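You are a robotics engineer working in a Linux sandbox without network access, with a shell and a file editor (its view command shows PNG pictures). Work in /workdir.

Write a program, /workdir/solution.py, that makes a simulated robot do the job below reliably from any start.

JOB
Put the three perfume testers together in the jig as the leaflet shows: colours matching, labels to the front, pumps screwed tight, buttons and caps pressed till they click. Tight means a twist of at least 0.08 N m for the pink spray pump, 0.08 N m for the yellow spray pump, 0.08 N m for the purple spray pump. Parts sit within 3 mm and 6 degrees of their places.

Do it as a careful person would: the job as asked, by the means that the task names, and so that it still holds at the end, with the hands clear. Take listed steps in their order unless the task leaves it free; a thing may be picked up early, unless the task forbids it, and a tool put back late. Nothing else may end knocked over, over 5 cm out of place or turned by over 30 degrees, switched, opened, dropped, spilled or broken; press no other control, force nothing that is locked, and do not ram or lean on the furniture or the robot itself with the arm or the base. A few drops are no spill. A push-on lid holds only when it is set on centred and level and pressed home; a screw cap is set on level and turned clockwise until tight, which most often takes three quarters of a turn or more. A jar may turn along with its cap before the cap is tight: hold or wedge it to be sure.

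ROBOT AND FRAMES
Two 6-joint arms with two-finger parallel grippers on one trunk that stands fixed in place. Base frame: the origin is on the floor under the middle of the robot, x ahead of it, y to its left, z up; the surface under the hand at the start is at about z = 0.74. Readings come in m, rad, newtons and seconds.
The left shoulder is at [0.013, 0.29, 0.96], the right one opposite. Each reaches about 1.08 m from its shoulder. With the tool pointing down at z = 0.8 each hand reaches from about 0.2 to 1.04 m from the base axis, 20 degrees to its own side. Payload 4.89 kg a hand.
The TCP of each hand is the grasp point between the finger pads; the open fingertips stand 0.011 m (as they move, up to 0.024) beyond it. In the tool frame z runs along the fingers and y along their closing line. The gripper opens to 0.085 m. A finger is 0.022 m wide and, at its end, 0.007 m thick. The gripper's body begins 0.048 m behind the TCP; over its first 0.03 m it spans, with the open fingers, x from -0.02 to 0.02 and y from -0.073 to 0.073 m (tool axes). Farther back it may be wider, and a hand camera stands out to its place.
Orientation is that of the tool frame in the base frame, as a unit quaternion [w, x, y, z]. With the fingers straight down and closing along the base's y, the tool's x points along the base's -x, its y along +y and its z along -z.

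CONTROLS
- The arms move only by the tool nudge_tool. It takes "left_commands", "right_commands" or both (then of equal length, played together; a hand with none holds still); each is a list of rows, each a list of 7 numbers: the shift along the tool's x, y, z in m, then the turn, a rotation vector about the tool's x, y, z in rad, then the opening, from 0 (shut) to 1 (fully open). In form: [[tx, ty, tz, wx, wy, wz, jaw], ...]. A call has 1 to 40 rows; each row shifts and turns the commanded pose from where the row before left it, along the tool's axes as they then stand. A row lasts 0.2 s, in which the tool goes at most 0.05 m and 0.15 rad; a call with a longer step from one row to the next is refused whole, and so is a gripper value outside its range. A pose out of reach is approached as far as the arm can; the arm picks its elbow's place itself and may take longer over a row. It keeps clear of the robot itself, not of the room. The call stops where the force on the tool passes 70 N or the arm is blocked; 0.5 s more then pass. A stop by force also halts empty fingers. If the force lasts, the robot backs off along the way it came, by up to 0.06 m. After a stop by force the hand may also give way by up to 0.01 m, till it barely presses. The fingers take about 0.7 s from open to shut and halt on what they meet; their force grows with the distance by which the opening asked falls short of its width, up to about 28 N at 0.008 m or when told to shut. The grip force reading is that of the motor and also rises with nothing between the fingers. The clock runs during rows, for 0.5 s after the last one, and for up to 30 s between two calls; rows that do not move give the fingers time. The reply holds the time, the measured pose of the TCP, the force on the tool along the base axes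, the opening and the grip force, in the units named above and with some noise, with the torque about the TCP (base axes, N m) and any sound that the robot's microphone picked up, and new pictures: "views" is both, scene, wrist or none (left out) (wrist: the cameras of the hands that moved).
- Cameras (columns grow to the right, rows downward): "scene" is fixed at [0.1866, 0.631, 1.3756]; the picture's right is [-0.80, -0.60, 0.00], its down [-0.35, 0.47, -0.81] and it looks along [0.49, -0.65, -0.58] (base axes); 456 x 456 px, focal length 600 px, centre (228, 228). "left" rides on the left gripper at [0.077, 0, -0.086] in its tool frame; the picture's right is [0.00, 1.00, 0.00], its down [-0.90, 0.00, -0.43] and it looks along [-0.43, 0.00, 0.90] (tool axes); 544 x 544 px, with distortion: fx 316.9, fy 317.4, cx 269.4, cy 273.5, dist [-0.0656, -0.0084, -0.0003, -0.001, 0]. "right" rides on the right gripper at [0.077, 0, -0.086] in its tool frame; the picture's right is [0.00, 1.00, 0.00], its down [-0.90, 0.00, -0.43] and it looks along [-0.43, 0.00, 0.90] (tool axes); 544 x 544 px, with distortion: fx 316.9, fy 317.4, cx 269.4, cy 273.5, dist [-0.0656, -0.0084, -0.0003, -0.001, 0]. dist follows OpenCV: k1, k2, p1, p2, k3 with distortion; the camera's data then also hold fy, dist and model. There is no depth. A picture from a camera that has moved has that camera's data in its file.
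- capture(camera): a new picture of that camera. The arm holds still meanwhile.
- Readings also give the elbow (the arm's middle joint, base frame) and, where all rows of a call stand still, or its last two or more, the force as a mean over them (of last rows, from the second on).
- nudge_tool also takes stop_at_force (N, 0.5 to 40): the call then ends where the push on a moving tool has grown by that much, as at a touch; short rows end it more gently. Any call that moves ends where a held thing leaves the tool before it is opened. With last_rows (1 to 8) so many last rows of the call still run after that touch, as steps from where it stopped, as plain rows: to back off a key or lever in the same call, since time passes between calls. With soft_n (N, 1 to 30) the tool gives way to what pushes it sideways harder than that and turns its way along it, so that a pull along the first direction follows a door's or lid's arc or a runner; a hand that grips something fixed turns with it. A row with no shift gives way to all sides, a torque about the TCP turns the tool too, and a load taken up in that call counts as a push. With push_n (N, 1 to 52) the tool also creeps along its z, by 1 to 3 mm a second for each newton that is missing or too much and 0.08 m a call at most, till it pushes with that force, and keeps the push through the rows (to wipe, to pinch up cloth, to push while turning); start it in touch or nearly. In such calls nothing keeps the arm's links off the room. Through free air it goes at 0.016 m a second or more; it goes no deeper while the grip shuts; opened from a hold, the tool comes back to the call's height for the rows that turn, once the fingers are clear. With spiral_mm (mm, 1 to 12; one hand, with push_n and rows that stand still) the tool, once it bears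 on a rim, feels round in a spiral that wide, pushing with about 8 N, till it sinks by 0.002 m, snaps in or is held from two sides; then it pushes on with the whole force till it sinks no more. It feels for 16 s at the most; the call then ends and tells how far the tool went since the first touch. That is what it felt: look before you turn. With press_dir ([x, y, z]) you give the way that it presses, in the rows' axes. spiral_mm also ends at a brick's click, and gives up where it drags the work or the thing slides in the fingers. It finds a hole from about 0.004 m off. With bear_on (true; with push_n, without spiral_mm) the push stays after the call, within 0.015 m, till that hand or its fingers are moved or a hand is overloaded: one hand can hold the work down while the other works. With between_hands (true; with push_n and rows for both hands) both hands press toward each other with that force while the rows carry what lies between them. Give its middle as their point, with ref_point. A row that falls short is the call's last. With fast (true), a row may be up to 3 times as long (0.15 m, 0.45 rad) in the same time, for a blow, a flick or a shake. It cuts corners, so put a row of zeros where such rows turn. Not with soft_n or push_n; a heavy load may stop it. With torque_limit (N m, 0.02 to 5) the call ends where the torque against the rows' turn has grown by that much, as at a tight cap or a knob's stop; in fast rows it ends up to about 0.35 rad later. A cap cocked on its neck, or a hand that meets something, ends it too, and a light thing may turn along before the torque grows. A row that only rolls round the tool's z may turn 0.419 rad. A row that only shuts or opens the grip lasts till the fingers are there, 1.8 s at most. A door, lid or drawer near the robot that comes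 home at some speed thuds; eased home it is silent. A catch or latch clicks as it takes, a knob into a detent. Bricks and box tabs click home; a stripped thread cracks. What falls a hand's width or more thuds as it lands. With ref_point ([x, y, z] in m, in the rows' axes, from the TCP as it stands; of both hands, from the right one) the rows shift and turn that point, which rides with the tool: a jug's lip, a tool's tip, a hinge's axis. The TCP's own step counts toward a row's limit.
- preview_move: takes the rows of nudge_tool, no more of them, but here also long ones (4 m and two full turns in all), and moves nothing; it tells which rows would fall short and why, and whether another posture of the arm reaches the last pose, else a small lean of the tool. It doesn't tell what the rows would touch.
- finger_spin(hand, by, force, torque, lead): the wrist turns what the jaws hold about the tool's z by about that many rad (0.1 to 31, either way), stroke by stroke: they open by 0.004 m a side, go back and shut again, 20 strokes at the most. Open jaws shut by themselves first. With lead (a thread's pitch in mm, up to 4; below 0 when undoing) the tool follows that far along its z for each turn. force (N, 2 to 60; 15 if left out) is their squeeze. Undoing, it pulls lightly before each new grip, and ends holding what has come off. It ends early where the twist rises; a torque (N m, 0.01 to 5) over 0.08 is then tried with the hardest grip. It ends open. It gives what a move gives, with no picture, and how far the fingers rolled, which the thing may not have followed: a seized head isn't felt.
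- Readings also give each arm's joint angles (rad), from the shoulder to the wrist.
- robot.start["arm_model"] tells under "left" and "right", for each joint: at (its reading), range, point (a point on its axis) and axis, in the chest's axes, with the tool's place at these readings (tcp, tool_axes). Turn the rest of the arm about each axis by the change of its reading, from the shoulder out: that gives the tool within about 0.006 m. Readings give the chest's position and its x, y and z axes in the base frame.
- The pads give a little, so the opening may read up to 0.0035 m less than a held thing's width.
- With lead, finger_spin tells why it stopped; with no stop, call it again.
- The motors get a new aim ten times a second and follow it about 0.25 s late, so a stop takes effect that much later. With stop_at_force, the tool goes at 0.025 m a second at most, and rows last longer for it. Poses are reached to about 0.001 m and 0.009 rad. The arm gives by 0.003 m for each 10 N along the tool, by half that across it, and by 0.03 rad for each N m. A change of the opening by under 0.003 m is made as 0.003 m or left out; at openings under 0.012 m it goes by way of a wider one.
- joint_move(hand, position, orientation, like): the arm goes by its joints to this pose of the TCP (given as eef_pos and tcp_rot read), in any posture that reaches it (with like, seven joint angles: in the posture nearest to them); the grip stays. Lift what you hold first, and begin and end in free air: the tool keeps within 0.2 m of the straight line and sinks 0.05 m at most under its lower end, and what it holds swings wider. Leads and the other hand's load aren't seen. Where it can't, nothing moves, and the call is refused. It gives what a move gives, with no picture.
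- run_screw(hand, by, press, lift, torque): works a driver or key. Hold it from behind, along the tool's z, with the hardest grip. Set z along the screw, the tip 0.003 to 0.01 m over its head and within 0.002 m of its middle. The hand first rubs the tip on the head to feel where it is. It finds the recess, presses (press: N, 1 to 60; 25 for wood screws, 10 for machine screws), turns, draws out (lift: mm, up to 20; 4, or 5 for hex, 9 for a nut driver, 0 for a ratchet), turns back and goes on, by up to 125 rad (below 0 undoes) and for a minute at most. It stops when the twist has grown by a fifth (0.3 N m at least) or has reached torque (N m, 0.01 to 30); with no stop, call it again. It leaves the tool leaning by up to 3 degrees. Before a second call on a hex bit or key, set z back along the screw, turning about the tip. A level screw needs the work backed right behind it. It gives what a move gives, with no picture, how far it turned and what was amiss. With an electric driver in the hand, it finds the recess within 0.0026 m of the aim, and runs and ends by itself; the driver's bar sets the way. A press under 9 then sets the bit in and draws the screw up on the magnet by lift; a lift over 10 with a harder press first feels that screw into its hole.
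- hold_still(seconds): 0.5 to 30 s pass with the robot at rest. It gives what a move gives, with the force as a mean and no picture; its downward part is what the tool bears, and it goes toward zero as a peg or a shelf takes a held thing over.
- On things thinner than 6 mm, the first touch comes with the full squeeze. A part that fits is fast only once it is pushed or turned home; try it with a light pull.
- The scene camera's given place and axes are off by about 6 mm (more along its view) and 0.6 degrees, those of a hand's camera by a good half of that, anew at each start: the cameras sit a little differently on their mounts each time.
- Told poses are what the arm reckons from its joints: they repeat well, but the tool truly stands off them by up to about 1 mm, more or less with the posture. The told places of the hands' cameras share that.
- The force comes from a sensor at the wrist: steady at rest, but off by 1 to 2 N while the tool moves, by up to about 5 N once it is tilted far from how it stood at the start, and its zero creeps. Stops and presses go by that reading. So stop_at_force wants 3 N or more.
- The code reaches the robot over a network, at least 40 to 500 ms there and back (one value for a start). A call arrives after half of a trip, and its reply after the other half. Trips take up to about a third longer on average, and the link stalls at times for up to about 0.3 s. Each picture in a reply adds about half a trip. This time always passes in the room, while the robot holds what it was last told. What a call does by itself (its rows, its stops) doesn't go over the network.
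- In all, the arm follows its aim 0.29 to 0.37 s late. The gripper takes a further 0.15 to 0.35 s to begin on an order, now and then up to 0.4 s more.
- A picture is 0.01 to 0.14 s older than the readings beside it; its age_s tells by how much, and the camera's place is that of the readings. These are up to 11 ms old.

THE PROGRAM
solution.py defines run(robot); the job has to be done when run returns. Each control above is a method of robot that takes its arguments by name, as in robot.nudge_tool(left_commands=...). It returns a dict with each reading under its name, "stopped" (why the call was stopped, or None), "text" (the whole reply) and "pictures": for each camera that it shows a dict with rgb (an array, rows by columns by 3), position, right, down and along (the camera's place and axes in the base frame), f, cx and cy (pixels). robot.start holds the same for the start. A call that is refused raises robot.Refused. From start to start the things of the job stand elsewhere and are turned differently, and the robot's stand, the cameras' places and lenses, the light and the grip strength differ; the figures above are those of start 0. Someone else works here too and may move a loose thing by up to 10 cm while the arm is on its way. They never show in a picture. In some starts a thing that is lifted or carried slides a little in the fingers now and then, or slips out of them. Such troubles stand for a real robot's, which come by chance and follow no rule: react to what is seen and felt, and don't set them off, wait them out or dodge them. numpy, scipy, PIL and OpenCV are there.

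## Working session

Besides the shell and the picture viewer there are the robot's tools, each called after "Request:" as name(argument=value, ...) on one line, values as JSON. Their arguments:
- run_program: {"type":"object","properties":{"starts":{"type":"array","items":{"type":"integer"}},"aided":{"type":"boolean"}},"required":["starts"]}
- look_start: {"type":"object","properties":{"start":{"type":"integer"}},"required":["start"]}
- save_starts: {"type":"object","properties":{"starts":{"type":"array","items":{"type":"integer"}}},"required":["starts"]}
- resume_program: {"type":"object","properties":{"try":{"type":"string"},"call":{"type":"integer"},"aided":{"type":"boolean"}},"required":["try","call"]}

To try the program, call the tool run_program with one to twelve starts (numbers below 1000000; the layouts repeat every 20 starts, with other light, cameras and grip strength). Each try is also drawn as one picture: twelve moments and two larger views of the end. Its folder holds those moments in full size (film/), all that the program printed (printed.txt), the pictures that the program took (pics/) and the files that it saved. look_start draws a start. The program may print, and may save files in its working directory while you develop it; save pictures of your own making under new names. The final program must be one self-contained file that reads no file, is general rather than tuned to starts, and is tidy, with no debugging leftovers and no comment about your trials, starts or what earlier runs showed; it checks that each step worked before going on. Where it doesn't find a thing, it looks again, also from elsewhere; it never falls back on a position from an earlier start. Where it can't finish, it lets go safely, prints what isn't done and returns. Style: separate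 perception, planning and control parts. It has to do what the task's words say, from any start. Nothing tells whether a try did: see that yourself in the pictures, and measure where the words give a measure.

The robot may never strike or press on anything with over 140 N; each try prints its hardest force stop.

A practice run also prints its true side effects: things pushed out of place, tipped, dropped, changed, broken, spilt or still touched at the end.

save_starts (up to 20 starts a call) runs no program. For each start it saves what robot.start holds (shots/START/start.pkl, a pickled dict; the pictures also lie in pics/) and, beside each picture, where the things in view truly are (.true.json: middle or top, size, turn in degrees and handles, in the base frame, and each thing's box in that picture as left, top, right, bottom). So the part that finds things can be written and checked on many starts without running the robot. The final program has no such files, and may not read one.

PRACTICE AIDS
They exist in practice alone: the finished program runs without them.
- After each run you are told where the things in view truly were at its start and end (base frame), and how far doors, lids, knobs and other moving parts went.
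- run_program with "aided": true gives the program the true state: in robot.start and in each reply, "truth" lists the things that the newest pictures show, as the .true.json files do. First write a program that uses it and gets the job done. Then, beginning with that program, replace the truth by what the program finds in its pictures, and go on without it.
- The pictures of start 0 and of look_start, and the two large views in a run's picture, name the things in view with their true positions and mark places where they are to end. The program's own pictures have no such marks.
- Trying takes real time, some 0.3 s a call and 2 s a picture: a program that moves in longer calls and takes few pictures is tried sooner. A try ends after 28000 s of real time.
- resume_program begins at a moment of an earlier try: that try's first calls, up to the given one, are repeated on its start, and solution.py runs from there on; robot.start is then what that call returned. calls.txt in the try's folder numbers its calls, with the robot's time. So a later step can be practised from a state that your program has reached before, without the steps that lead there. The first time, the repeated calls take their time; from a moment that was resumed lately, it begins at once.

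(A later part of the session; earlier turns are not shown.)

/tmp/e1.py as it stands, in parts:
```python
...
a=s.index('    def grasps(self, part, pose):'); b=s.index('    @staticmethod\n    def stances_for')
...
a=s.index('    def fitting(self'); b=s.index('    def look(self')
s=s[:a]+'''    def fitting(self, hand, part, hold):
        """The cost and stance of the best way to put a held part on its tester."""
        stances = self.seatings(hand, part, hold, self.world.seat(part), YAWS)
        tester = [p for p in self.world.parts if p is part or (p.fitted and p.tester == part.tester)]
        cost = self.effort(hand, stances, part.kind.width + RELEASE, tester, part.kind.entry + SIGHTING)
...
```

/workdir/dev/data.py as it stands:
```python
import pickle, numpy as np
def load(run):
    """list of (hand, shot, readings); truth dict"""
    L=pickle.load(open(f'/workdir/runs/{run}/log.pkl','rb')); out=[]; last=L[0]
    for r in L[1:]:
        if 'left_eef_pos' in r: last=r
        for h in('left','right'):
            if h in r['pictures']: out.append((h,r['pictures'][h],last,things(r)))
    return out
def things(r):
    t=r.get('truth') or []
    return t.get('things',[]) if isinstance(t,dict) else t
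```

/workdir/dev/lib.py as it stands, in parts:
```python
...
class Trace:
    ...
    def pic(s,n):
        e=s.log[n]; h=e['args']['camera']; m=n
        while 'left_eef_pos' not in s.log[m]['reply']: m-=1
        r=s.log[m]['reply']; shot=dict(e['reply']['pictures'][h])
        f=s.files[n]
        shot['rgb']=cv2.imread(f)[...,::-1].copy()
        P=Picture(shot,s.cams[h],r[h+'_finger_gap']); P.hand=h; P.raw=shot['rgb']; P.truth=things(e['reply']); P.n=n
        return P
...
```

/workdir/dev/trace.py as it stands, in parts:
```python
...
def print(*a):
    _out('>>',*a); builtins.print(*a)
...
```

Request:
run_program(starts=[21,22,23,24,25,26,27,28], aided=true)

```text
start 21: the program ran to its end; ended at 773 s after 422 calls; force stops 0; side effects: none; picture: runs/014_start21/film.png
truly, at the start (base frame, m): rose tester bottle middle [0.772, 0.192, 0.777], turned -173.0 degrees; mimosa tester bottle middle [0.688, 0.429, 0.777], turned 136.0 degrees; violet tester bottle middle [0.747, 0.359, 0.777], turned -13.0 degrees; pink spray pump middle [0.787, -0.31, 0.79], turned -80.0 degrees; spray button middle [0.576, -0.152, 0.747], turned -160.0 degrees; pink tester cap middle [0.637, 0.232, 0.76], turned -87.0 degrees; yellow spray pump middle [0.797, -0.367, 0.79], turned -80.0 degrees; spray button middle [0.59, -0.328, 0.747], turned -99.0 degrees; yellow tester cap middle [0.7, 0.271, 0.756], turned -111.0 degrees; purple spray pump middle [0.776, -0.253, 0.79], turned -80.0 degrees; spray button middle [0.663, -0.288, 0.747], turned -156.0 degrees; purple tester cap middle [0.812, 0.012, 0.756], turned 2.0 degrees; pump block middle [0.787, -0.31, 0.771], turned -80.0 degrees
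truly, at the end (base frame, m): rose tester bottle middle [0.7, 0.02, 0.785], turned -89.0 degrees; mimosa tester bottle middle [0.7, -0.05, 0.785], turned -89.0 degrees; violet tester bottle middle [0.7, -0.119, 0.785], turned -89.0 degrees; pink spray pump middle [0.7, 0.02, 0.797], turned -31.0 degrees; pink tester cap middle [0.7, 0.02, 0.83], turned -91.0 degrees; yellow tester cap middle [0.7, -0.05, 0.829], turned 179.0 degrees; purple tester cap middle [0.7, -0.119, 0.829], turned 170.0 degrees
All three testers are together.

start 22: the program ran to its end; ended at 798 s after 431 calls; force stops 0; side effects: none; picture: runs/014_start22/film.png
truly, at the start (base frame, m): rose tester bottle middle [0.921, 0.251, 0.777], turned -60.0 degrees; mimosa tester bottle middle [0.755, 0.185, 0.777], turned 18.0 degrees; violet tester bottle middle [0.731, 0.015, 0.777], turned 111.0 degrees; pink spray pump middle [0.795, -0.275, 0.79], turned -85.0 degrees; spray button middle [0.611, -0.161, 0.747], turned 176.0 degrees; pink tester cap middle [0.563, 0.288, 0.76], turned -78.0 degrees; yellow spray pump middle [0.8, -0.332, 0.79], turned -85.0 degrees; spray button middle [0.731, -0.158, 0.747], turned 20.0 degrees; yellow tester cap middle [0.719, 0.367, 0.76], turned -73.0 degrees; purple spray pump middle [0.79, -0.217, 0.79], turned -85.0 degrees; spray button middle [0.724, -0.284, 0.747], turned -77.0 degrees; purple tester cap middle [0.671, 0.164, 0.76], turned -82.0 degrees; pump block middle [0.795, -0.275, 0.771], turned -85.0 degrees
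truly, at the end (base frame, m): rose tester bottle middle [0.65, 0.07, 0.785], turned -90.0 degrees; mimosa tester bottle middle [0.65, 0.0, 0.785], turned -89.0 degrees; violet tester bottle middle [0.65, -0.07, 0.785], turned -90.0 degrees; pink tester cap middle [0.65, 0.07, 0.83], turned -93.0 degrees; yellow tester cap middle [0.65, 0.0, 0.83], turned -111.0 degrees; purple tester cap middle [0.65, -0.07, 0.83], turned -131.0 degrees
bottle of the yellow tester: it is not where it was
All three testers are together.

start 23: the program ran to its end; ended at 919 s after 447 calls; force stops 0; side effects: none; picture: runs/014_start23/film.png
truly, at the start (base frame, m): rose tester bottle middle [0.74, 0.356, 0.777], turned 66.0 degrees; mimosa tester bottle middle [0.728, 0.019, 0.777], turned -133.0 degrees; violet tester bottle middle [0.523, 0.274, 0.777], turned 37.0 degrees; pink spray pump middle [0.678, -0.162, 0.79], turned -101.0 degrees; spray button middle [0.645, -0.027, 0.747], turned -75.0 degrees; pink tester cap middle [0.554, 0.365, 0.756], turned 170.0 degrees; yellow spray pump middle [0.668, -0.219, 0.79], turned -101.0 degrees; spray button middle [0.531, -0.07, 0.747], turned -113.0 degrees; yellow tester cap middle [0.545, 0.453, 0.756], turned -66.0 degrees; purple spray pump middle [0.689, -0.105, 0.79], turned -101.0 degrees; spray button middle [0.499, -0.189, 0.747], turned -91.0 degrees; purple tester cap middle [0.728, 0.256, 0.756], turned 174.0 degrees; pump block middle [0.678, -0.162, 0.771], turned -101.0 degrees; leaflet middle [0.907, 0.053, 0.873], turned -99.0 degrees
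truly, at the end (base frame, m): rose tester bottle middle [0.6, 0.17, 0.785], turned -90.0 degrees; mimosa tester bottle middle [0.6, 0.1, 0.785], turned -90.0 degrees; violet tester bottle middle [0.6, 0.03, 0.785], turned -90.0 degrees; pink spray pump middle [0.6, 0.17, 0.797], turned -78.0 degrees; pink tester cap middle [0.6, 0.17, 0.83], turned 166.0 degrees; yellow tester cap middle [0.6, 0.1, 0.83], turned -179.0 degrees; purple tester cap middle [0.6, 0.03, 0.83], turned 169.0 degrees
All three testers are together.

start 24: the program ran to its end; ended at 676 s after 378 calls; force stops 0; side effects: none; picture: runs/014_start24/film.png
truly, at the start (base frame, m): rose tester bottle middle [0.664, 0.174, 0.777], turned 41.0 degrees; mimosa tester bottle middle [0.914, -0.034, 0.777], turned -24.0 degrees; violet tester bottle middle [0.654, -0.054, 0.777], turned 67.0 degrees; pink spray pump middle [0.871, -0.274, 0.79], turned -85.0 degrees; spray button middle [0.645, -0.133, 0.747], turned -94.0 degrees; pink tester cap middle [0.779, 0.253, 0.76], turned -90.0 degrees; yellow spray pump middle [0.876, -0.331, 0.79], turned -85.0 degrees; spray button middle [0.73, -0.22, 0.747], turned -118.0 degrees; yellow tester cap middle [0.63, 0.313, 0.76], turned -111.0 degrees; purple spray pump middle [0.866, -0.216, 0.79], turned -85.0 degrees; spray button middle [0.746, -0.325, 0.747], turned -102.0 degrees; purple tester cap middle [0.854, 0.226, 0.76], turned -120.0 degrees; pump block middle [0.871, -0.274, 0.771], turned -85.0 degrees
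truly, at the end (base frame, m): rose tester bottle middle [0.749, 0.071, 0.785], turned -90.0 degrees; mimosa tester bottle middle [0.75, 0.001, 0.785], turned -89.0 degrees; violet tester bottle middle [0.75, -0.07, 0.785], turned -90.0 degrees; pink tester cap middle [0.749, 0.071, 0.83], turned -99.0 degrees; yellow tester cap middle [0.75, 0.001, 0.83], turned -130.0 degrees; purple tester cap middle [0.75, -0.07, 0.83], turned -136.0 degrees
All three testers are together.

start 25: the program ran to its end; ended at 1133 s after 896 calls; force stops 0; side effects: none; picture: runs/014_start25/film.png
truly, at the start (base frame, m): rose tester bottle middle [0.825, 0.074, 0.777], turned -8.0 degrees; mimosa tester bottle middle [0.939, 0.351, 0.777], turned 25.0 degrees; violet tester bottle middle [0.58, 0.204, 0.777], turned 1.0 degrees; pink spray pump middle [0.798, -0.1, 0.79], turned -84.0 degrees; spray button middle [0.636, -0.027, 0.747], turned -93.0 degrees; pink tester cap middle [0.765, 0.239, 0.76], turned -58.0 degrees; yellow spray pump middle [0.804, -0.158, 0.79], turned -84.0 degrees; spray button middle [0.67, -0.198, 0.747], turned -103.0 degrees; yellow tester cap middle [0.585, 0.282, 0.756], turned -141.0 degrees; purple spray pump middle [0.793, -0.043, 0.79], turned -84.0 degrees; spray button middle [0.592, -0.192, 0.747], turned -104.0 degrees; purple tester cap middle [0.685, 0.271, 0.756], turned -161.0 degrees; pump block middle [0.798, -0.1, 0.771], turned -84.0 degrees
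truly, at the end (base frame, m): rose tester bottle middle [0.7, 0.132, 0.781], turned -90.0 degrees; mimosa tester bottle middle [0.939, 0.351, 0.777], turned 25.0 degrees; violet tester bottle middle [0.58, 0.204, 0.777], turned 1.0 degrees; pink spray pump middle [0.798, -0.1, 0.79], turned -84.0 degrees; spray button middle [0.636, -0.027, 0.747], turned -93.0 degrees; pink tester cap middle [0.765, 0.239, 0.76], turned -58.0 degrees; yellow spray pump middle [0.804, -0.158, 0.79], turned -84.0 degrees; spray button middle [0.67, -0.198, 0.747], turned -103.0 degrees; yellow tester cap middle [0.585, 0.282, 0.756], turned -141.0 degrees; purple spray pump middle [0.793, -0.043, 0.79], turned -84.0 degrees; spray button middle [0.592, -0.192, 0.747], turned -104.0 degrees; purple tester cap middle [0.685, 0.271, 0.756], turned -161.0 degrees
bottle of the pink tester: its label is not to the front
bottle of the pink tester: it is not where it was
bottle of the pink tester: it was not found
bottle of the pink tester: it was not found
bottle of the pink tester: it was not found
bottle of the pink tester: it was not found
bottle of the pink tester: it was not found
bottle of the pink tester: it was not found
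bottle of the pink tester: it was not found
bottle of the pink tester: it was not found
Stopping: the bottle of the pink tester could not be fitted
Not done: bottle of the pink tester, bottle of the yellow tester, bottle of the purple tester, pump of the pink tester, pump of the yellow tester, pump of the purple tester, button of the pink tester, button of the yellow tester, button of the purple tester, cap of the pink tester, cap of the yellow tester, cap of the purple tester

start 26: the program ran to its end; ended at 673 s after 377 calls; force stops 0; side effects: none; picture: runs/014_start26/film.png
truly, at the start (base frame, m): rose tester bottle middle [0.852, 0.204, 0.777], turned -162.0 degrees; mimosa tester bottle middle [0.727, 0.154, 0.777], turned -104.0 degrees; violet tester bottle middle [0.727, -0.104, 0.777], turned -35.0 degrees; pink spray pump middle [0.673, -0.334, 0.79], turned -108.0 degrees; spray button middle [0.541, -0.223, 0.747], turned -125.0 degrees; pink tester cap middle [0.478, 0.082, 0.76], turned -105.0 degrees; yellow spray pump middle [0.656, -0.389, 0.79], turned -108.0 degrees; spray button middle [0.507, -0.374, 0.747], turned -89.0 degrees; yellow tester cap middle [0.496, 0.326, 0.756], turned 93.0 degrees; purple spray pump middle [0.691, -0.279, 0.79], turned -108.0 degrees; spray button middle [0.567, -0.345, 0.747], turned -15.0 degrees; purple tester cap middle [0.605, 0.062, 0.756], turned -16.0 degrees; pump block middle [0.673, -0.334, 0.771], turned -108.0 degrees; leaflet middle [0.897, -0.164, 0.873], turned -90.0 degrees
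truly, at the end (base frame, m): rose tester bottle middle [0.6, -0.029, 0.785], turned -90.0 degrees; mimosa tester bottle middle [0.6, -0.099, 0.785], turned -89.0 degrees; violet tester bottle middle [0.6, -0.169, 0.785], turned -90.0 degrees; pink tester cap middle [0.6, -0.029, 0.83], turned -107.0 degrees; yellow tester cap middle [0.6, -0.099, 0.83], turned -180.0 degrees; purple tester cap middle [0.6, -0.169, 0.83], turned -164.0 degrees; pump block middle [0.673, -0.334, 0.771], turned -108.0 degrees
All three testers are together.

start 27: the program ran to its end; ended at 735 s after 385 calls; force stops 0; side effects: none; picture: runs/014_start27/film.png
truly, at the start (base frame, m): rose tester bottle middle [0.489, 0.232, 0.777], turned 101.0 degrees; mimosa tester bottle middle [0.723, 0.165, 0.777], turned 83.0 degrees; violet tester bottle middle [0.735, -0.051, 0.777], turned 11.0 degrees; pink spray pump middle [0.679, -0.194, 0.79], turned -90.0 degrees; spray button middle [0.466, -0.065, 0.747], turned -129.0 degrees; pink tester cap middle [0.591, 0.343, 0.756], turned 43.0 degrees; yellow spray pump middle [0.679, -0.252, 0.79], turned -90.0 degrees; spray button middle [0.578, -0.149, 0.747], turned 51.0 degrees; yellow tester cap middle [0.595, 0.467, 0.756], turned 140.0 degrees; purple spray pump middle [0.679, -0.136, 0.79], turned -90.0 degrees; spray button middle [0.616, -0.254, 0.747], turned -95.0 degrees; purple tester cap middle [0.625, 0.215, 0.76], turned -115.0 degrees; pump block middle [0.679, -0.194, 0.771], turned -90.0 degrees; leaflet middle [0.913, 0.08, 0.873], turned -96.0 degrees
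truly, at the end (base frame, m): rose tester bottle middle [0.6, 0.12, 0.785], turned -90.0 degrees; mimosa tester bottle middle [0.6, 0.05, 0.785], turned -90.0 degrees; violet tester bottle middle [0.6, -0.02, 0.785], turned -91.0 degrees; pink tester cap middle [0.6, 0.12, 0.83], turned 163.0 degrees; yellow tester cap middle [0.6, 0.05, 0.83], turned -176.0 degrees; purple tester cap middle [0.6, -0.02, 0.83], turned -164.0 degrees
All three testers are together.

start 28: the program ran to its end; ended at 755 s after 411 calls; force stops 0; side effects: none; picture: runs/014_start28/film.png
truly, at the start (base frame, m): rose tester bottle middle [0.673, 0.348, 0.777], turned 29.0 degrees; mimosa tester bottle middle [0.741, 0.254, 0.777], turned -147.0 degrees; violet tester bottle middle [0.766, 0.166, 0.777], turned 162.0 degrees; pink spray pump middle [0.723, -0.133, 0.79], turned -74.0 degrees; spray button middle [0.604, -0.116, 0.747], turned -71.0 degrees; pink tester cap middle [0.524, 0.295, 0.76], turned -60.0 degrees; yellow spray pump middle [0.739, -0.189, 0.79], turned -74.0 degrees; spray button middle [0.539, -0.202, 0.747], turned -124.0 degrees; yellow tester cap middle [0.656, 0.452, 0.756], turned 14.0 degrees; purple spray pump middle [0.707, -0.077, 0.79], turned -74.0 degrees; spray button middle [0.464, -0.234, 0.747], turned -108.0 degrees; purple tester cap middle [0.468, 0.151, 0.76], turned -77.0 degrees; pump block middle [0.723, -0.133, 0.771], turned -74.0 degrees; leaflet middle [0.918, 0.166, 0.873], turned -91.0 degrees
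truly, at the end (base frame, m): rose tester bottle middle [0.6, 0.12, 0.785], turned -89.0 degrees; mimosa tester bottle middle [0.6, 0.051, 0.785], turned -90.0 degrees; violet tester bottle middle [0.6, -0.02, 0.785], turned -89.0 degrees; pink tester cap middle [0.6, 0.12, 0.83], turned -72.0 degrees; yellow tester cap middle [0.6, 0.051, 0.83], turned -166.0 degrees; purple tester cap middle [0.6, -0.02, 0.83], turned -89.0 degrees
All three testers are together.
```

```bash
cd /workdir && head -70 runs/014_start25/out.txt | cut -c1-220; cat dev/lib.py; ls runs/014_start25/pics | head -40
```

```text
[70 99s] jig [0.6998 0.0496 0.74  ] -0.001
[70 99s] pump block [ 0.7987 -0.1008  0.74  ] 0.0984
[70 99s] leaflet [1.0333 0.0683 0.74  ] -0.032
[70 99s] seat left [1.9376 3.1769 1.0753] [-12.5347   1.424   -2.994 ]
[70 99s] seat right [ 2.1853 -2.5341 -3.2174] [-2.8135  3.3876 -3.4258]
[70 99s]    bottle of the pink tester [0.825 0.073 0.74 ] err [-0.4 -0.7  0. ] tilt 0/0 dyaw -91
[70 99s]    bottle of the yellow tester [0.939 0.35  0.74 ] err [-0.5 -0.9  0. ] tilt 0/0 dyaw -90
[70 99s]    bottle of the purple tester [0.58  0.203 0.74 ] err [-0.5 -0.8  0. ] tilt 0/0 dyaw -0
[70 99s]    pump of the pink tester [ 0.798 -0.101  0.802] err [ 0.4 -0.6  0. ] tilt 0/0
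[70 99s]    pump of the yellow tester [ 0.804 -0.158  0.802] err [ 0.5 -0.3  0. ] tilt 0/0
[70 99s]    pump of the purple tester [ 0.793 -0.043  0.802] err [-0.3 -0.   0. ] tilt 0/0
[70 99s]    button of the pink tester [ 0.67  -0.198  0.74 ] err [ 0.3 -0.4  0. ] tilt 0/0
[70 99s]    button of the yellow tester [ 0.637 -0.028  0.74 ] err [ 0.5 -0.8  0. ] tilt 0/0
[70 99s]    button of the purple tester [ 0.592 -0.193  0.74 ] err [ 0.5 -0.6  0. ] tilt 0/0
[70 99s]    cap of the pink tester [0.765 0.238 0.74 ] err [-0.3 -0.8  0.5] tilt 0/0
[70 99s]    cap of the yellow tester [0.568 0.268 0.756] err [-0.9 -1.3  0.5] tilt 90/90 dyaw 180
[70 99s]    cap of the purple tester [0.665 0.263 0.756] err [-0.4 -1.   0.5] tilt 90/90 dyaw -180
[70 99s] grasp pink bottle left [ 0.8246  0.0733  0.792  -0.1537  0.    ] 0.06 True
[73 107s] hover pink bottle err [-0.7 -0.2  0. ] tilt 0/0 dyaw 1
[75 108s] hover pink bottle err [-0.8 -0.1  0. ] tilt 0/0 dyaw 1
[79 113s] last pink bottle err [-0.8  0.   0. ] tilt 0/0 dyaw 1
[81 115s] shut pink bottle [[-0.1 -0.2 52.1] 0.1 err [-0.8  0.4  0.1] tilt 0/0 dyaw -0]
[83 117s] held pink bottle [[-0.1 -0.2 52.1] 0.1 err [-1.   0.  -0.2] tilt 0/0 dyaw -0] False
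[86 122s] held pink bottle [[-0.1 -0.2 52.1] 0.1 err [0.1 0.  0. ] tilt 0/0 dyaw 0] False
[86 122s] sight pink bottle [-0.0003 -0.0008  0.    ]
[88 125s] touch pink bottle 0.016 False
[89 126s] push pink bottle 0.0144 False
[91 129s] touch pink bottle 0.0127 False
[92 131s] push pink bottle 0.0111 False
[94 134s] touch pink bottle 0.0107 False
[95 135s] push pink bottle 0.0092 False
[97 138s] touch pink bottle 0.0094 False
[98 139s] push pink bottle 0.008 False
[100 142s] touch pink bottle 0.008 False
[101 144s] push pink bottle 0.0069 False
[104 146s] held pink bottle [[-0.1 -0.3 52.1] 0.1 err [-0.2 -3.9 -1.4] tilt 0/29 dyaw -0] False
[104 146s] sight pink bottle [-0.0002 -0.0008  0.    ]
[106 149s] touch pink bottle 0.0055 False
[109 153s] done pink bottle err [ -0.2 -13.1   4. ] tilt 0/66 dyaw -0
[149 201s] front pink bottle [-0.1003  0.      0.      0.    ]
[149 201s] >> bottle of the pink tester: its label is not to the front
[149 201s] label pink bottle [-0.0508 -0.5005  0.     -0.2093] False
[152 202s] >> bottle of the pink tester: it is not where it was
[161 216s] refound pink bottle None
[243 313s] >> bottle of the pink tester: it was not found
[254 334s] refound pink bottle None
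[336 430s] >> bottle of the pink tester: it was not found
[347 450s] refound pink bottle None
[429 546s] >> bottle of the pink tester: it was not found
[440 566s] refound pink bottle None
[522 662s] >> bottle of the pink tester: it was not found
[533 683s] refound pink bottle None
[615 779s] >> bottle of the pink tester: it was not found
[626 799s] refound pink bottle None
[708 895s] >> bottle of the pink tester: it was not found
[719 916s] refound pink bottle None
[801 1012s] >> bottle of the pink tester: it was not found
[812 1032s] refound pink bottle None
[894 1128s] >> bottle of the pink tester: it was not found
[894 1128s] >> Stopping: the bottle of the pink tester could not be fitted
[896 1133s] >> Not done: bottle of the pink tester, bottle of the yellow tester, bottle of the purple tester, pump of the pink tester, pump of the yellow tester, pump of the purple tester, button of the pink tester, butt
[896 1133s] cpu 25
import sys,glob,os; sys.path[:0]=['/workdir/dev','/workdir']
for f in sorted(glob.glob('/workdir/src/*.py')): exec(compile(open(f).read(),f,'exec'))
from data import *; from mont import mont
np.set_printoptions(precision=4, suppress=True, linewidth=170)
def q2R(q): return Rotation.from_quat([q[1],q[2],q[3],q[0]]).as_matrix()
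def pics(run):
    cams={}; out=[]
    for h,p,r,T in load(run):
        cams.setdefault(h,Camera()).learn_mount(Pose(np.array(r[h+'_eef_pos']),q2R(r[h+'_tcp_rot'])),p)
        P=Picture(p,cams[h],r[h+'_finger_gap']); P.hand=h; P.raw=p['rgb']; P.truth=T; out.append(P)
    return out
COL={'table':(60,30,0),'white':(255,255,255),'wood':(0,80,140),'yellow':(0,255,255),'pink':(60,60,255),'purple':(255,0,150)}
def classes(P):
    im=sum(likeness(c,P.rgb)[...,None]*np.array(v) for c,v in COL.items())
    im[P.clear<1]=(0,90,0); return np.clip(im,0,255).astype(np.uint8)
class Trace:
    def __init__(s,run):
        s.run=run; d=pickle.load(open(f'/workdir/runs/{run}/trace.pkl','rb')); s.log={e['n']:e for e in d['log']}; s.notes=d['notes']
        s.cams={h:Camera() for h in HANDS}; s.fix={}
        for h in HANDS: s.cams[h].mount=Pose(*d['mounts'][h]) if 'mounts' in d else s.mount0(h)
        for n in s.notes:
            if n[1]=='survey':
                s.survey_n=n[0]; s.fix={f:Pose(*n[2][f.name]) for f in (JIG,BLOCK,LEAFLET) if f.name in n[2]}
                for h,(p,R,t) in n[3].items(): c=s.cams[h]; c.seat=Pose(p,R); c.table_tint=t; c.calibrated=True
        s.shots=[n for n,e in s.log.items() if e['call']=='capture']
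        fs=sorted((f for f in glob.glob(f'/workdir/runs/{run}/pics/*.png') if '/000_' not in f),key=lambda f:int(os.path.basename(f).split('_')[0])); s.files=dict(zip(s.shots,fs))
    def mount0(s,h):
        n=[n for n,e in s.log.items() if e['call']=='capture' and e['args']['camera']==h][0]; r=s.log[n-1]['reply']
        return Pose(np.array(r[h+'_eef_pos']),q2R(r[h+'_tcp_rot'])).inverse()@told_pose(s.log[n]['reply']['pictures'][h])
    def pic(s,n):
        e=s.log[n]; h=e['args']['camera']; m=n
        while 'left_eef_pos' not in s.log[m]['reply']: m-=1
        r=s.log[m]['reply']; shot=dict(e['reply']['pictures'][h])
        f=s.files[n]
        shot['rgb']=cv2.imread(f)[...,::-1].copy()
        P=Picture(shot,s.cams[h],r[h+'_finger_gap']); P.hand=h; P.raw=shot['rgb']; P.truth=things(e['reply']); P.n=n
        return P
    def recal(s):
        cal=[s.pic(n) for n in s.shots if n<=s.survey_n]; js=[]
        for h in HANDS:
            c=s.cams[h]; c.seat=Pose(np.zeros(3),np.eye(3)); c.calibrated=False; V=[p for p in cal if p.hand==h]; [p.refresh() for p in V]
            js.append(calibrate(c,V,s.fix[JIG])); c.calibrated=True
        s.fix[JIG]=upright(*(js[0].p+js[1].p)/2,(js[0].yaw+js[1].yaw)/2); return s
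    def world(s):
        W=World(); W.fixtures=dict(s.fix); return W
KIND={k.name:k for k in KINDS}
def crop(P,pieces,col,pose,S=60,z=3,cls=False,txt=''):
    c=P.project(pose(pieces[0].vertices.mean(0))); im=cv2.getRectSubPix(classes(P) if cls else P.raw[...,::-1].copy(),(2*S+1,2*S+1),(float(c[0]),float(c[1])))
    im=cv2.resize(im,None,fx=z,fy=z,interpolation=cv2.INTER_CUBIC)
    for pc in pieces:
        e=find_edges(P,pc,col,pose,3)
        for u,s,f,o in zip(P.project(e.points),e.seen,e.found,e.offsets):
            cv2.circle(im,tuple(int(round(x)) for x in (u-c+S+.5)*z-.5),1,(0,255,0) if f and abs(o)<1.5 else (0,0,255) if s else (255,0,0),-1)
    cv2.putText(im,str(txt),(3,14),0,.5,(255,255,255))
    return im
000_left.json
000_left.png
000_right.json
000_right.png
000_scene.json
000_scene.png
008_left.json
008_left.png
012_left.json
012_left.png
015_left.json
015_left.png
019_left.json
019_left.png
025_right.json
025_right.png
028_right.json
028_right.png
032_right.json
032_right.png
035_right.json
035_right.png
039_right.json
039_right.png
042_right.json
042_right.png
046_right.json
046_right.png
049_right.json
049_right.png
054_right.json
054_right.png
058_right.json
058_right.png
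064_left.json
064_left.png
068_left.json
068_left.png
071_left.json
071_left.png
```

View /workdir/runs/014_start25/film.png

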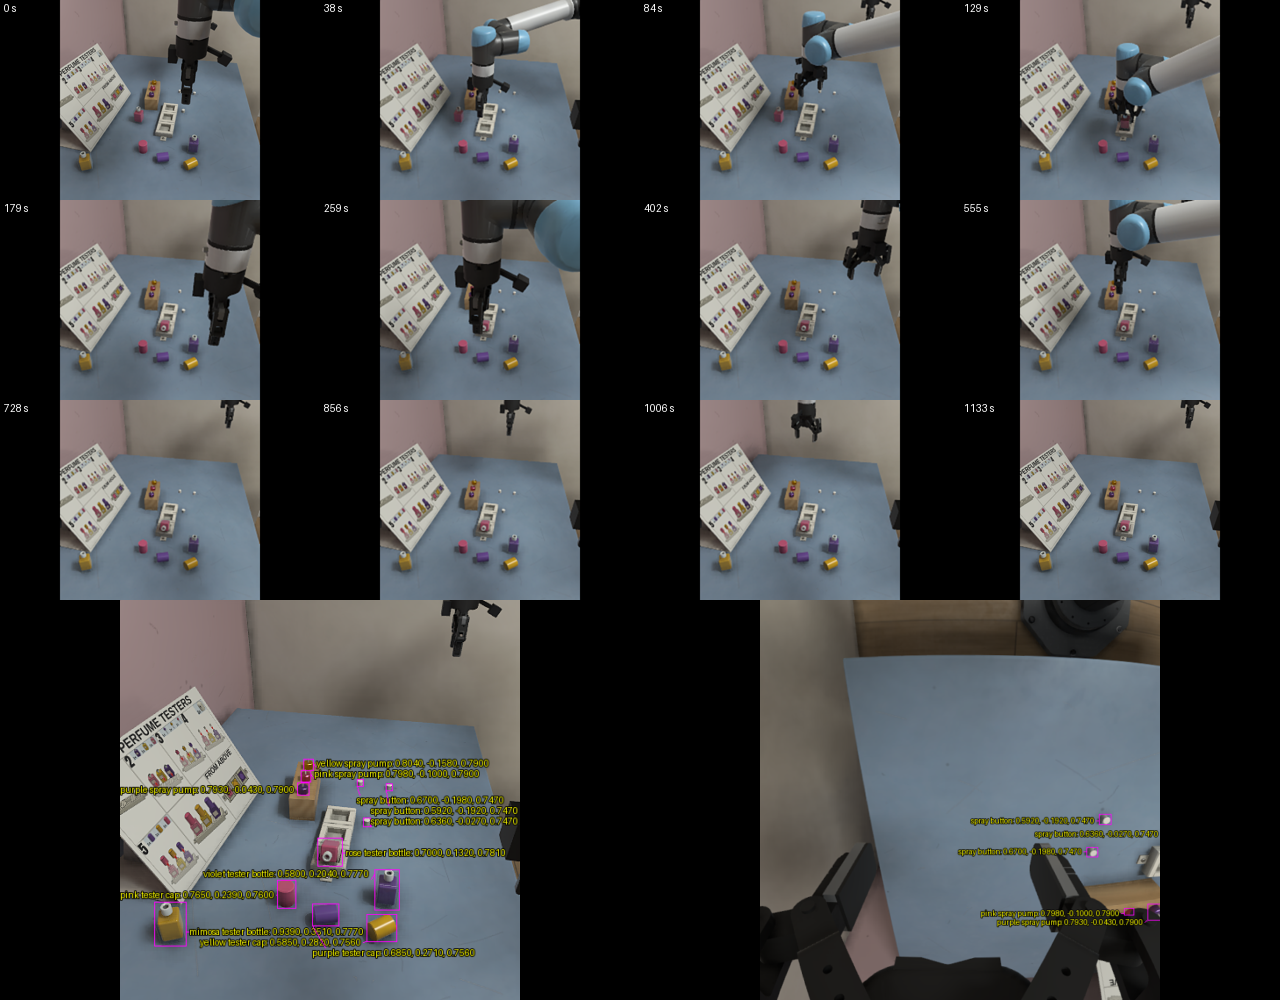

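```bash
cd /workdir && cat > /tmp/a.py <<'E'
exec(open('dev/lib.py').read())
T=Trace('014_start25')
for n in range(80,110):
    e=T.log[n]; r=e['reply']
    if 'left_eef_pos' in r: print(n,e['call'],np.array(r['left_eef_pos']),np.array(r['left_wrist_force']),np.array(r['left_ft_torque']),r['left_finger_gap'],r['left_finger_force'],(r['stopped'] or '')[:40])
ims=[T.pic(n).raw[...,::-1] for n in (86,104,109)]
cv2.imwrite('v/a.png',np.hstack(ims))
E
python3 /tmp/a.py; grep -h "push .*bottle" -B3 -A3 runs/014_start2[1-46-8]/out.txt | cut -c1-150 | head -60; cat dev/taps.py; python3 dev/taps.py 014
```

```text
80 nudge_tool [0.8242 0.0737 0.7922] [0.7 0.2 0.6] [-0.02  0.06  0.02] 0.0399 24.9 
82 nudge_tool [0.8243 0.0744 0.8418] [ 0.5 -0.1 -1.6] [ 0.01  0.07 -0.01] 0.0399 24.8 
85 nudge_tool [0.7004 0.1199 0.8732] [ 0.6 -0.1 -0.7] [0.02 0.09 0.01] 0.0399 24.9 
87 nudge_tool [0.6997 0.1188 0.8231] [ 0.1 -0.2 -0.8] [0.02 0.02 0.01] 0.0399 25.0 
88 nudge_tool [0.7003 0.1186 0.8161] [0.6 0.  0.8] [0.   0.07 0.01] 0.0399 25.2 stopped in row 1 (left hand): the force 
89 nudge_tool [0.7005 0.1192 0.8145] [ 0.3  0.  -1.4] [-0.02  0.1   0.01] 0.0399 25.0 stopped in row 2 (left hand): the force 
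90 nudge_tool [0.6992 0.1178 0.8208] [ 0.6  0.1 -1.7] [-0.01  0.09 -0.01] 0.0399 25.4 
91 nudge_tool [0.7001 0.1178 0.8128] [0.8 0.5 0. ] [-0.06  0.02  0.02] 0.0399 24.4 stopped in row 2 (left hand): the force 
92 nudge_tool [0.6997 0.1181 0.8112] [ 1.2  0.1 -1.2] [-0.02  0.05  0.01] 0.0399 25.2 stopped in row 2 (left hand): the force 
93 nudge_tool [0.6995 0.119  0.821 ] [ 0.4  0.2 -1.6] [-0.02  0.06 -0.01] 0.0399 24.9 
94 nudge_tool [0.7009 0.1192 0.8108] [-0.3  0.3  0.6] [-0.01  0.01  0.03] 0.0399 24.7 stopped in row 2 (left hand): the force 
95 nudge_tool [0.7    0.1192 0.8093] [ 0.6 -0.2 -1.4] [0.03 0.09 0.01] 0.0399 25.4 stopped in row 2 (left hand): the force 
96 nudge_tool [0.6991 0.1193 0.8208] [ 0.7 -0.2 -1.5] [ 0.03  0.1  -0.01] 0.0399 25.1 
97 nudge_tool [0.7    0.1189 0.8095] [1.  0.6 0.8] [-0.02  0.03  0.02] 0.0399 25.1 stopped in row 2 (left hand): the force 
98 nudge_tool [0.6997 0.1183 0.8081] [ 0.5 -0.1 -1.3] [ 0.    0.07 -0.01] 0.0399 25.3 stopped in row 2 (left hand): the force 
99 nudge_tool [0.6998 0.1185 0.8205] [ 0.4  0.2 -1.4] [-0.02  0.05  0.  ] 0.0399 24.9 
100 nudge_tool [0.7004 0.118  0.8081] [ 0.5  0.1 -0.7] [-0.01  0.06  0.  ] 0.0399 25.2 stopped in row 2 (left hand): the force 
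101 nudge_tool [0.7007 0.1175 0.807 ] [ 0.5  0.5 -1.4] [-0.06  0.07  0.  ] 0.0399 25.0 stopped in row 1 (left hand): the force 
103 nudge_tool [0.6998 0.12   0.8737] [ 0.6 -0.1 -1. ] [0.02 0.08 0.01] 0.0399 25.2 
105 nudge_tool [0.6998 0.1185 0.8235] [ 0.5  0.2 -1. ] [-0.03  0.08  0.  ] 0.0399 24.9 
106 nudge_tool [0.7003 0.1201 0.8056] [0.7 0.8 0.8] [ 0.04 -0.05  0.04] 0.0399 25.0 stopped in row 2 (left hand): the force 
107 nudge_tool [0.7006 0.1189 0.8054] [0.1 0.  0. ] [0.   0.01 0.01] 0.0529 0.1 
108 nudge_tool [0.6995 0.1192 0.8656] [ 0.6 -0.2 -0.3] [0.03 0.09 0.  ] 0.0529 0.0 
[86 131s] held pink bottle [[ 0.2  0.  52.2] -0.2 err [-0.3  0.8  0. ] tilt 0/0 dyaw -0] False
[86 131s] sight pink bottle [-0.0006  0.0001  0.    ]
[89 136s] touch pink bottle 0.0135 False
[90 138s] push pink bottle -0.0 False
[93 141s] done pink bottle err [-0.3  0.1  0. ] tilt 0/0 dyaw -0
[96 146s] front pink bottle [0.7185 0.     0.     0.    ]
[96 146s] grasp yellow bottle left [0.7407 0.2539 0.792  0.5601 0.    ] 0.06 True
import sys,glob,re,collections
for run in sys.argv[1:]:
  D=collections.defaultdict(list)
  for f in sorted(glob.glob(f'runs/{run}_start*/out.txt')):
    cur=collections.OrderedDict()
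    for l in open(f):
        m=re.match(r'\[\d+ \d+s\] (touch|push) (\w+) (\w+) (\S+) (\w+)',l)
        if m: cur.setdefault((m[3],m[2]),[]).append(('p' if m[1]=='push' else '')+f"{float(m[4])*1000:.1f}"+('c' if m[5]=='True' else ''))
    for (k,c),v in cur.items(): D[k].append((f.split('/')[1][9:],c,v))
  for k,L in D.items():
    n=[sum(not x.startswith('p') for x in v) for _,_,v in L]
    print(run,k,'taps',sorted(collections.Counter(n).items()))
    for s,c,v in L:
        if sum(not x.startswith('p') for x in v)>1: print('    ',s,c,' '.join(v[:16]))
014 bottle taps [(1, 21), (6, 1)]
     25 pink 16.0 p14.4 12.7 p11.1 10.7 p9.2 9.4 p8.0 8.0 p6.9 5.5
014 pump taps [(1, 21)]
014 button taps [(1, 21)]
014 cap taps [(1, 18), (3, 2), (6, 1)]
     24 pink 14.7 p14.0 15.3 15.3 15.7 15.0 p14.1 1.6 p0.2c
     27 pink 15.3 16.4 1.4 p0.4c
     27 yellow 16.9 17.1 2.0 p0.7c
```

View /workdir/v/a.png

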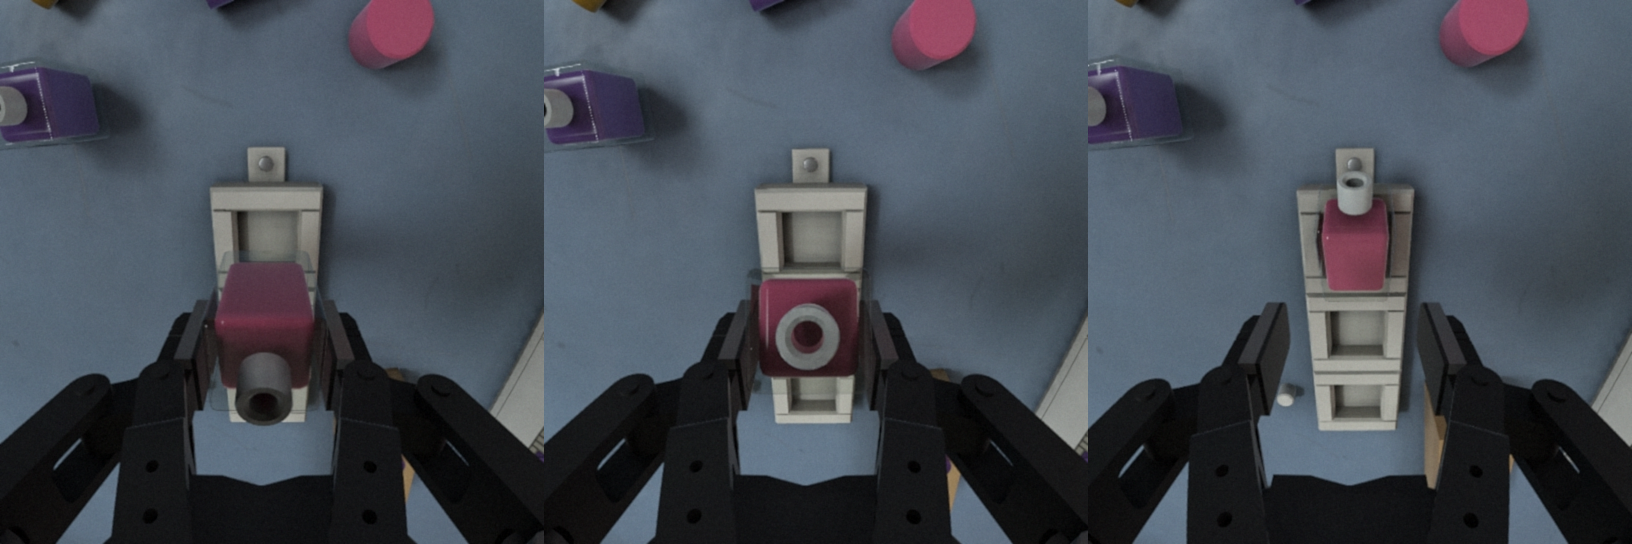

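```bash
cd /workdir && cat dev/t_taps.py; ls runs | cut -c1-3 | uniq -c; grep -h "sight.*bottle" runs/014*/out.txt | cut -c1-100
```

```text
exec(open('dev/lib.py').read())
T=Trace(sys.argv[1]); a,b=int(sys.argv[2]),int(sys.argv[3]); W=T.world()
print('jig',T.fix[JIG].p,T.fix[JIG].yaw)
for n in range(a,b):
    e=T.log[n]; r=e['reply']
    if e['call']=='capture':
        print(n,[ (t['name'],t['centre'],t['yaw'],t['tilt']) for t in things(r) if sys.argv[4] in t['name']]); continue
    h='left' if 'left_commands' in e['args'] else 'right'
    if 'stop_at_force' in e['args']:
        R=q2R(r[h+'_tcp_rot'])
        print(n,np.array(r[h+'_eef_pos']),'yaw',round(np.degrees(heading(R[:,1])-np.pi/2),2),'F',np.array(r[h+'_wrist_force']),'T',np.array(r[h+'_ft_torque']),r[h+'_finger_gap'])
      1 002
      1 003
      2 004
      1 005
      1 006
      1 007
      1 008
     10 009
      3 010
     12 011
     12 012
      4 013
      8 014
[87 125s] sight pink bottle [-0.      0.0002  0.    ]
[122 176s] sight yellow bottle [ 0.0003 -0.0003  0.    ]
[150 218s] sight purple bottle [-0.0001 -0.      0.    ]
[114 157s] sight pink bottle [ 0.0006 -0.      0.    ]
[171 254s] sight yellow bottle [ 0.0002 -0.0005  0.    ]
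[210 323s] sight purple bottle [ 0.0005 -0.0001  0.    ]
[89 156s] sight pink bottle [-0.0005 -0.0001  0.    ]
[122 207s] sight yellow bottle [ 0.0009 -0.0002  0.    ]
[154 265s] sight purple bottle [-0.0003  0.0002  0.    ]
[86 127s] sight pink bottle [-0.0001 -0.0009  0.    ]
[110 158s] sight yellow bottle [0.0003 0.     0.    ]
[137 198s] sight purple bottle [-0.0004 -0.0002  0.    ]
[86 122s] sight pink bottle [-0.0003 -0.0008  0.    ]
[104 146s] sight pink bottle [-0.0002 -0.0008  0.    ]
[86 114s] sight pink bottle [-0.      0.0005  0.    ]
[116 155s] sight yellow bottle [-0.0003  0.0003  0.    ]
[142 188s] sight purple bottle [0.0004 0.0002 0.    ]
[92 144s] sight pink bottle [-0.0003  0.0004  0.    ]
[121 185s] sight yellow bottle [-0.0004  0.0004  0.    ]
[147 224s] sight purple bottle [-0.0002 -0.0003  0.    ]
[86 131s] sight pink bottle [-0.0006  0.0001  0.    ]
[112 165s] sight yellow bottle [-0.0006  0.      0.    ]
[136 198s] sight purple bottle [-0.0004  0.0005  0.    ]
```

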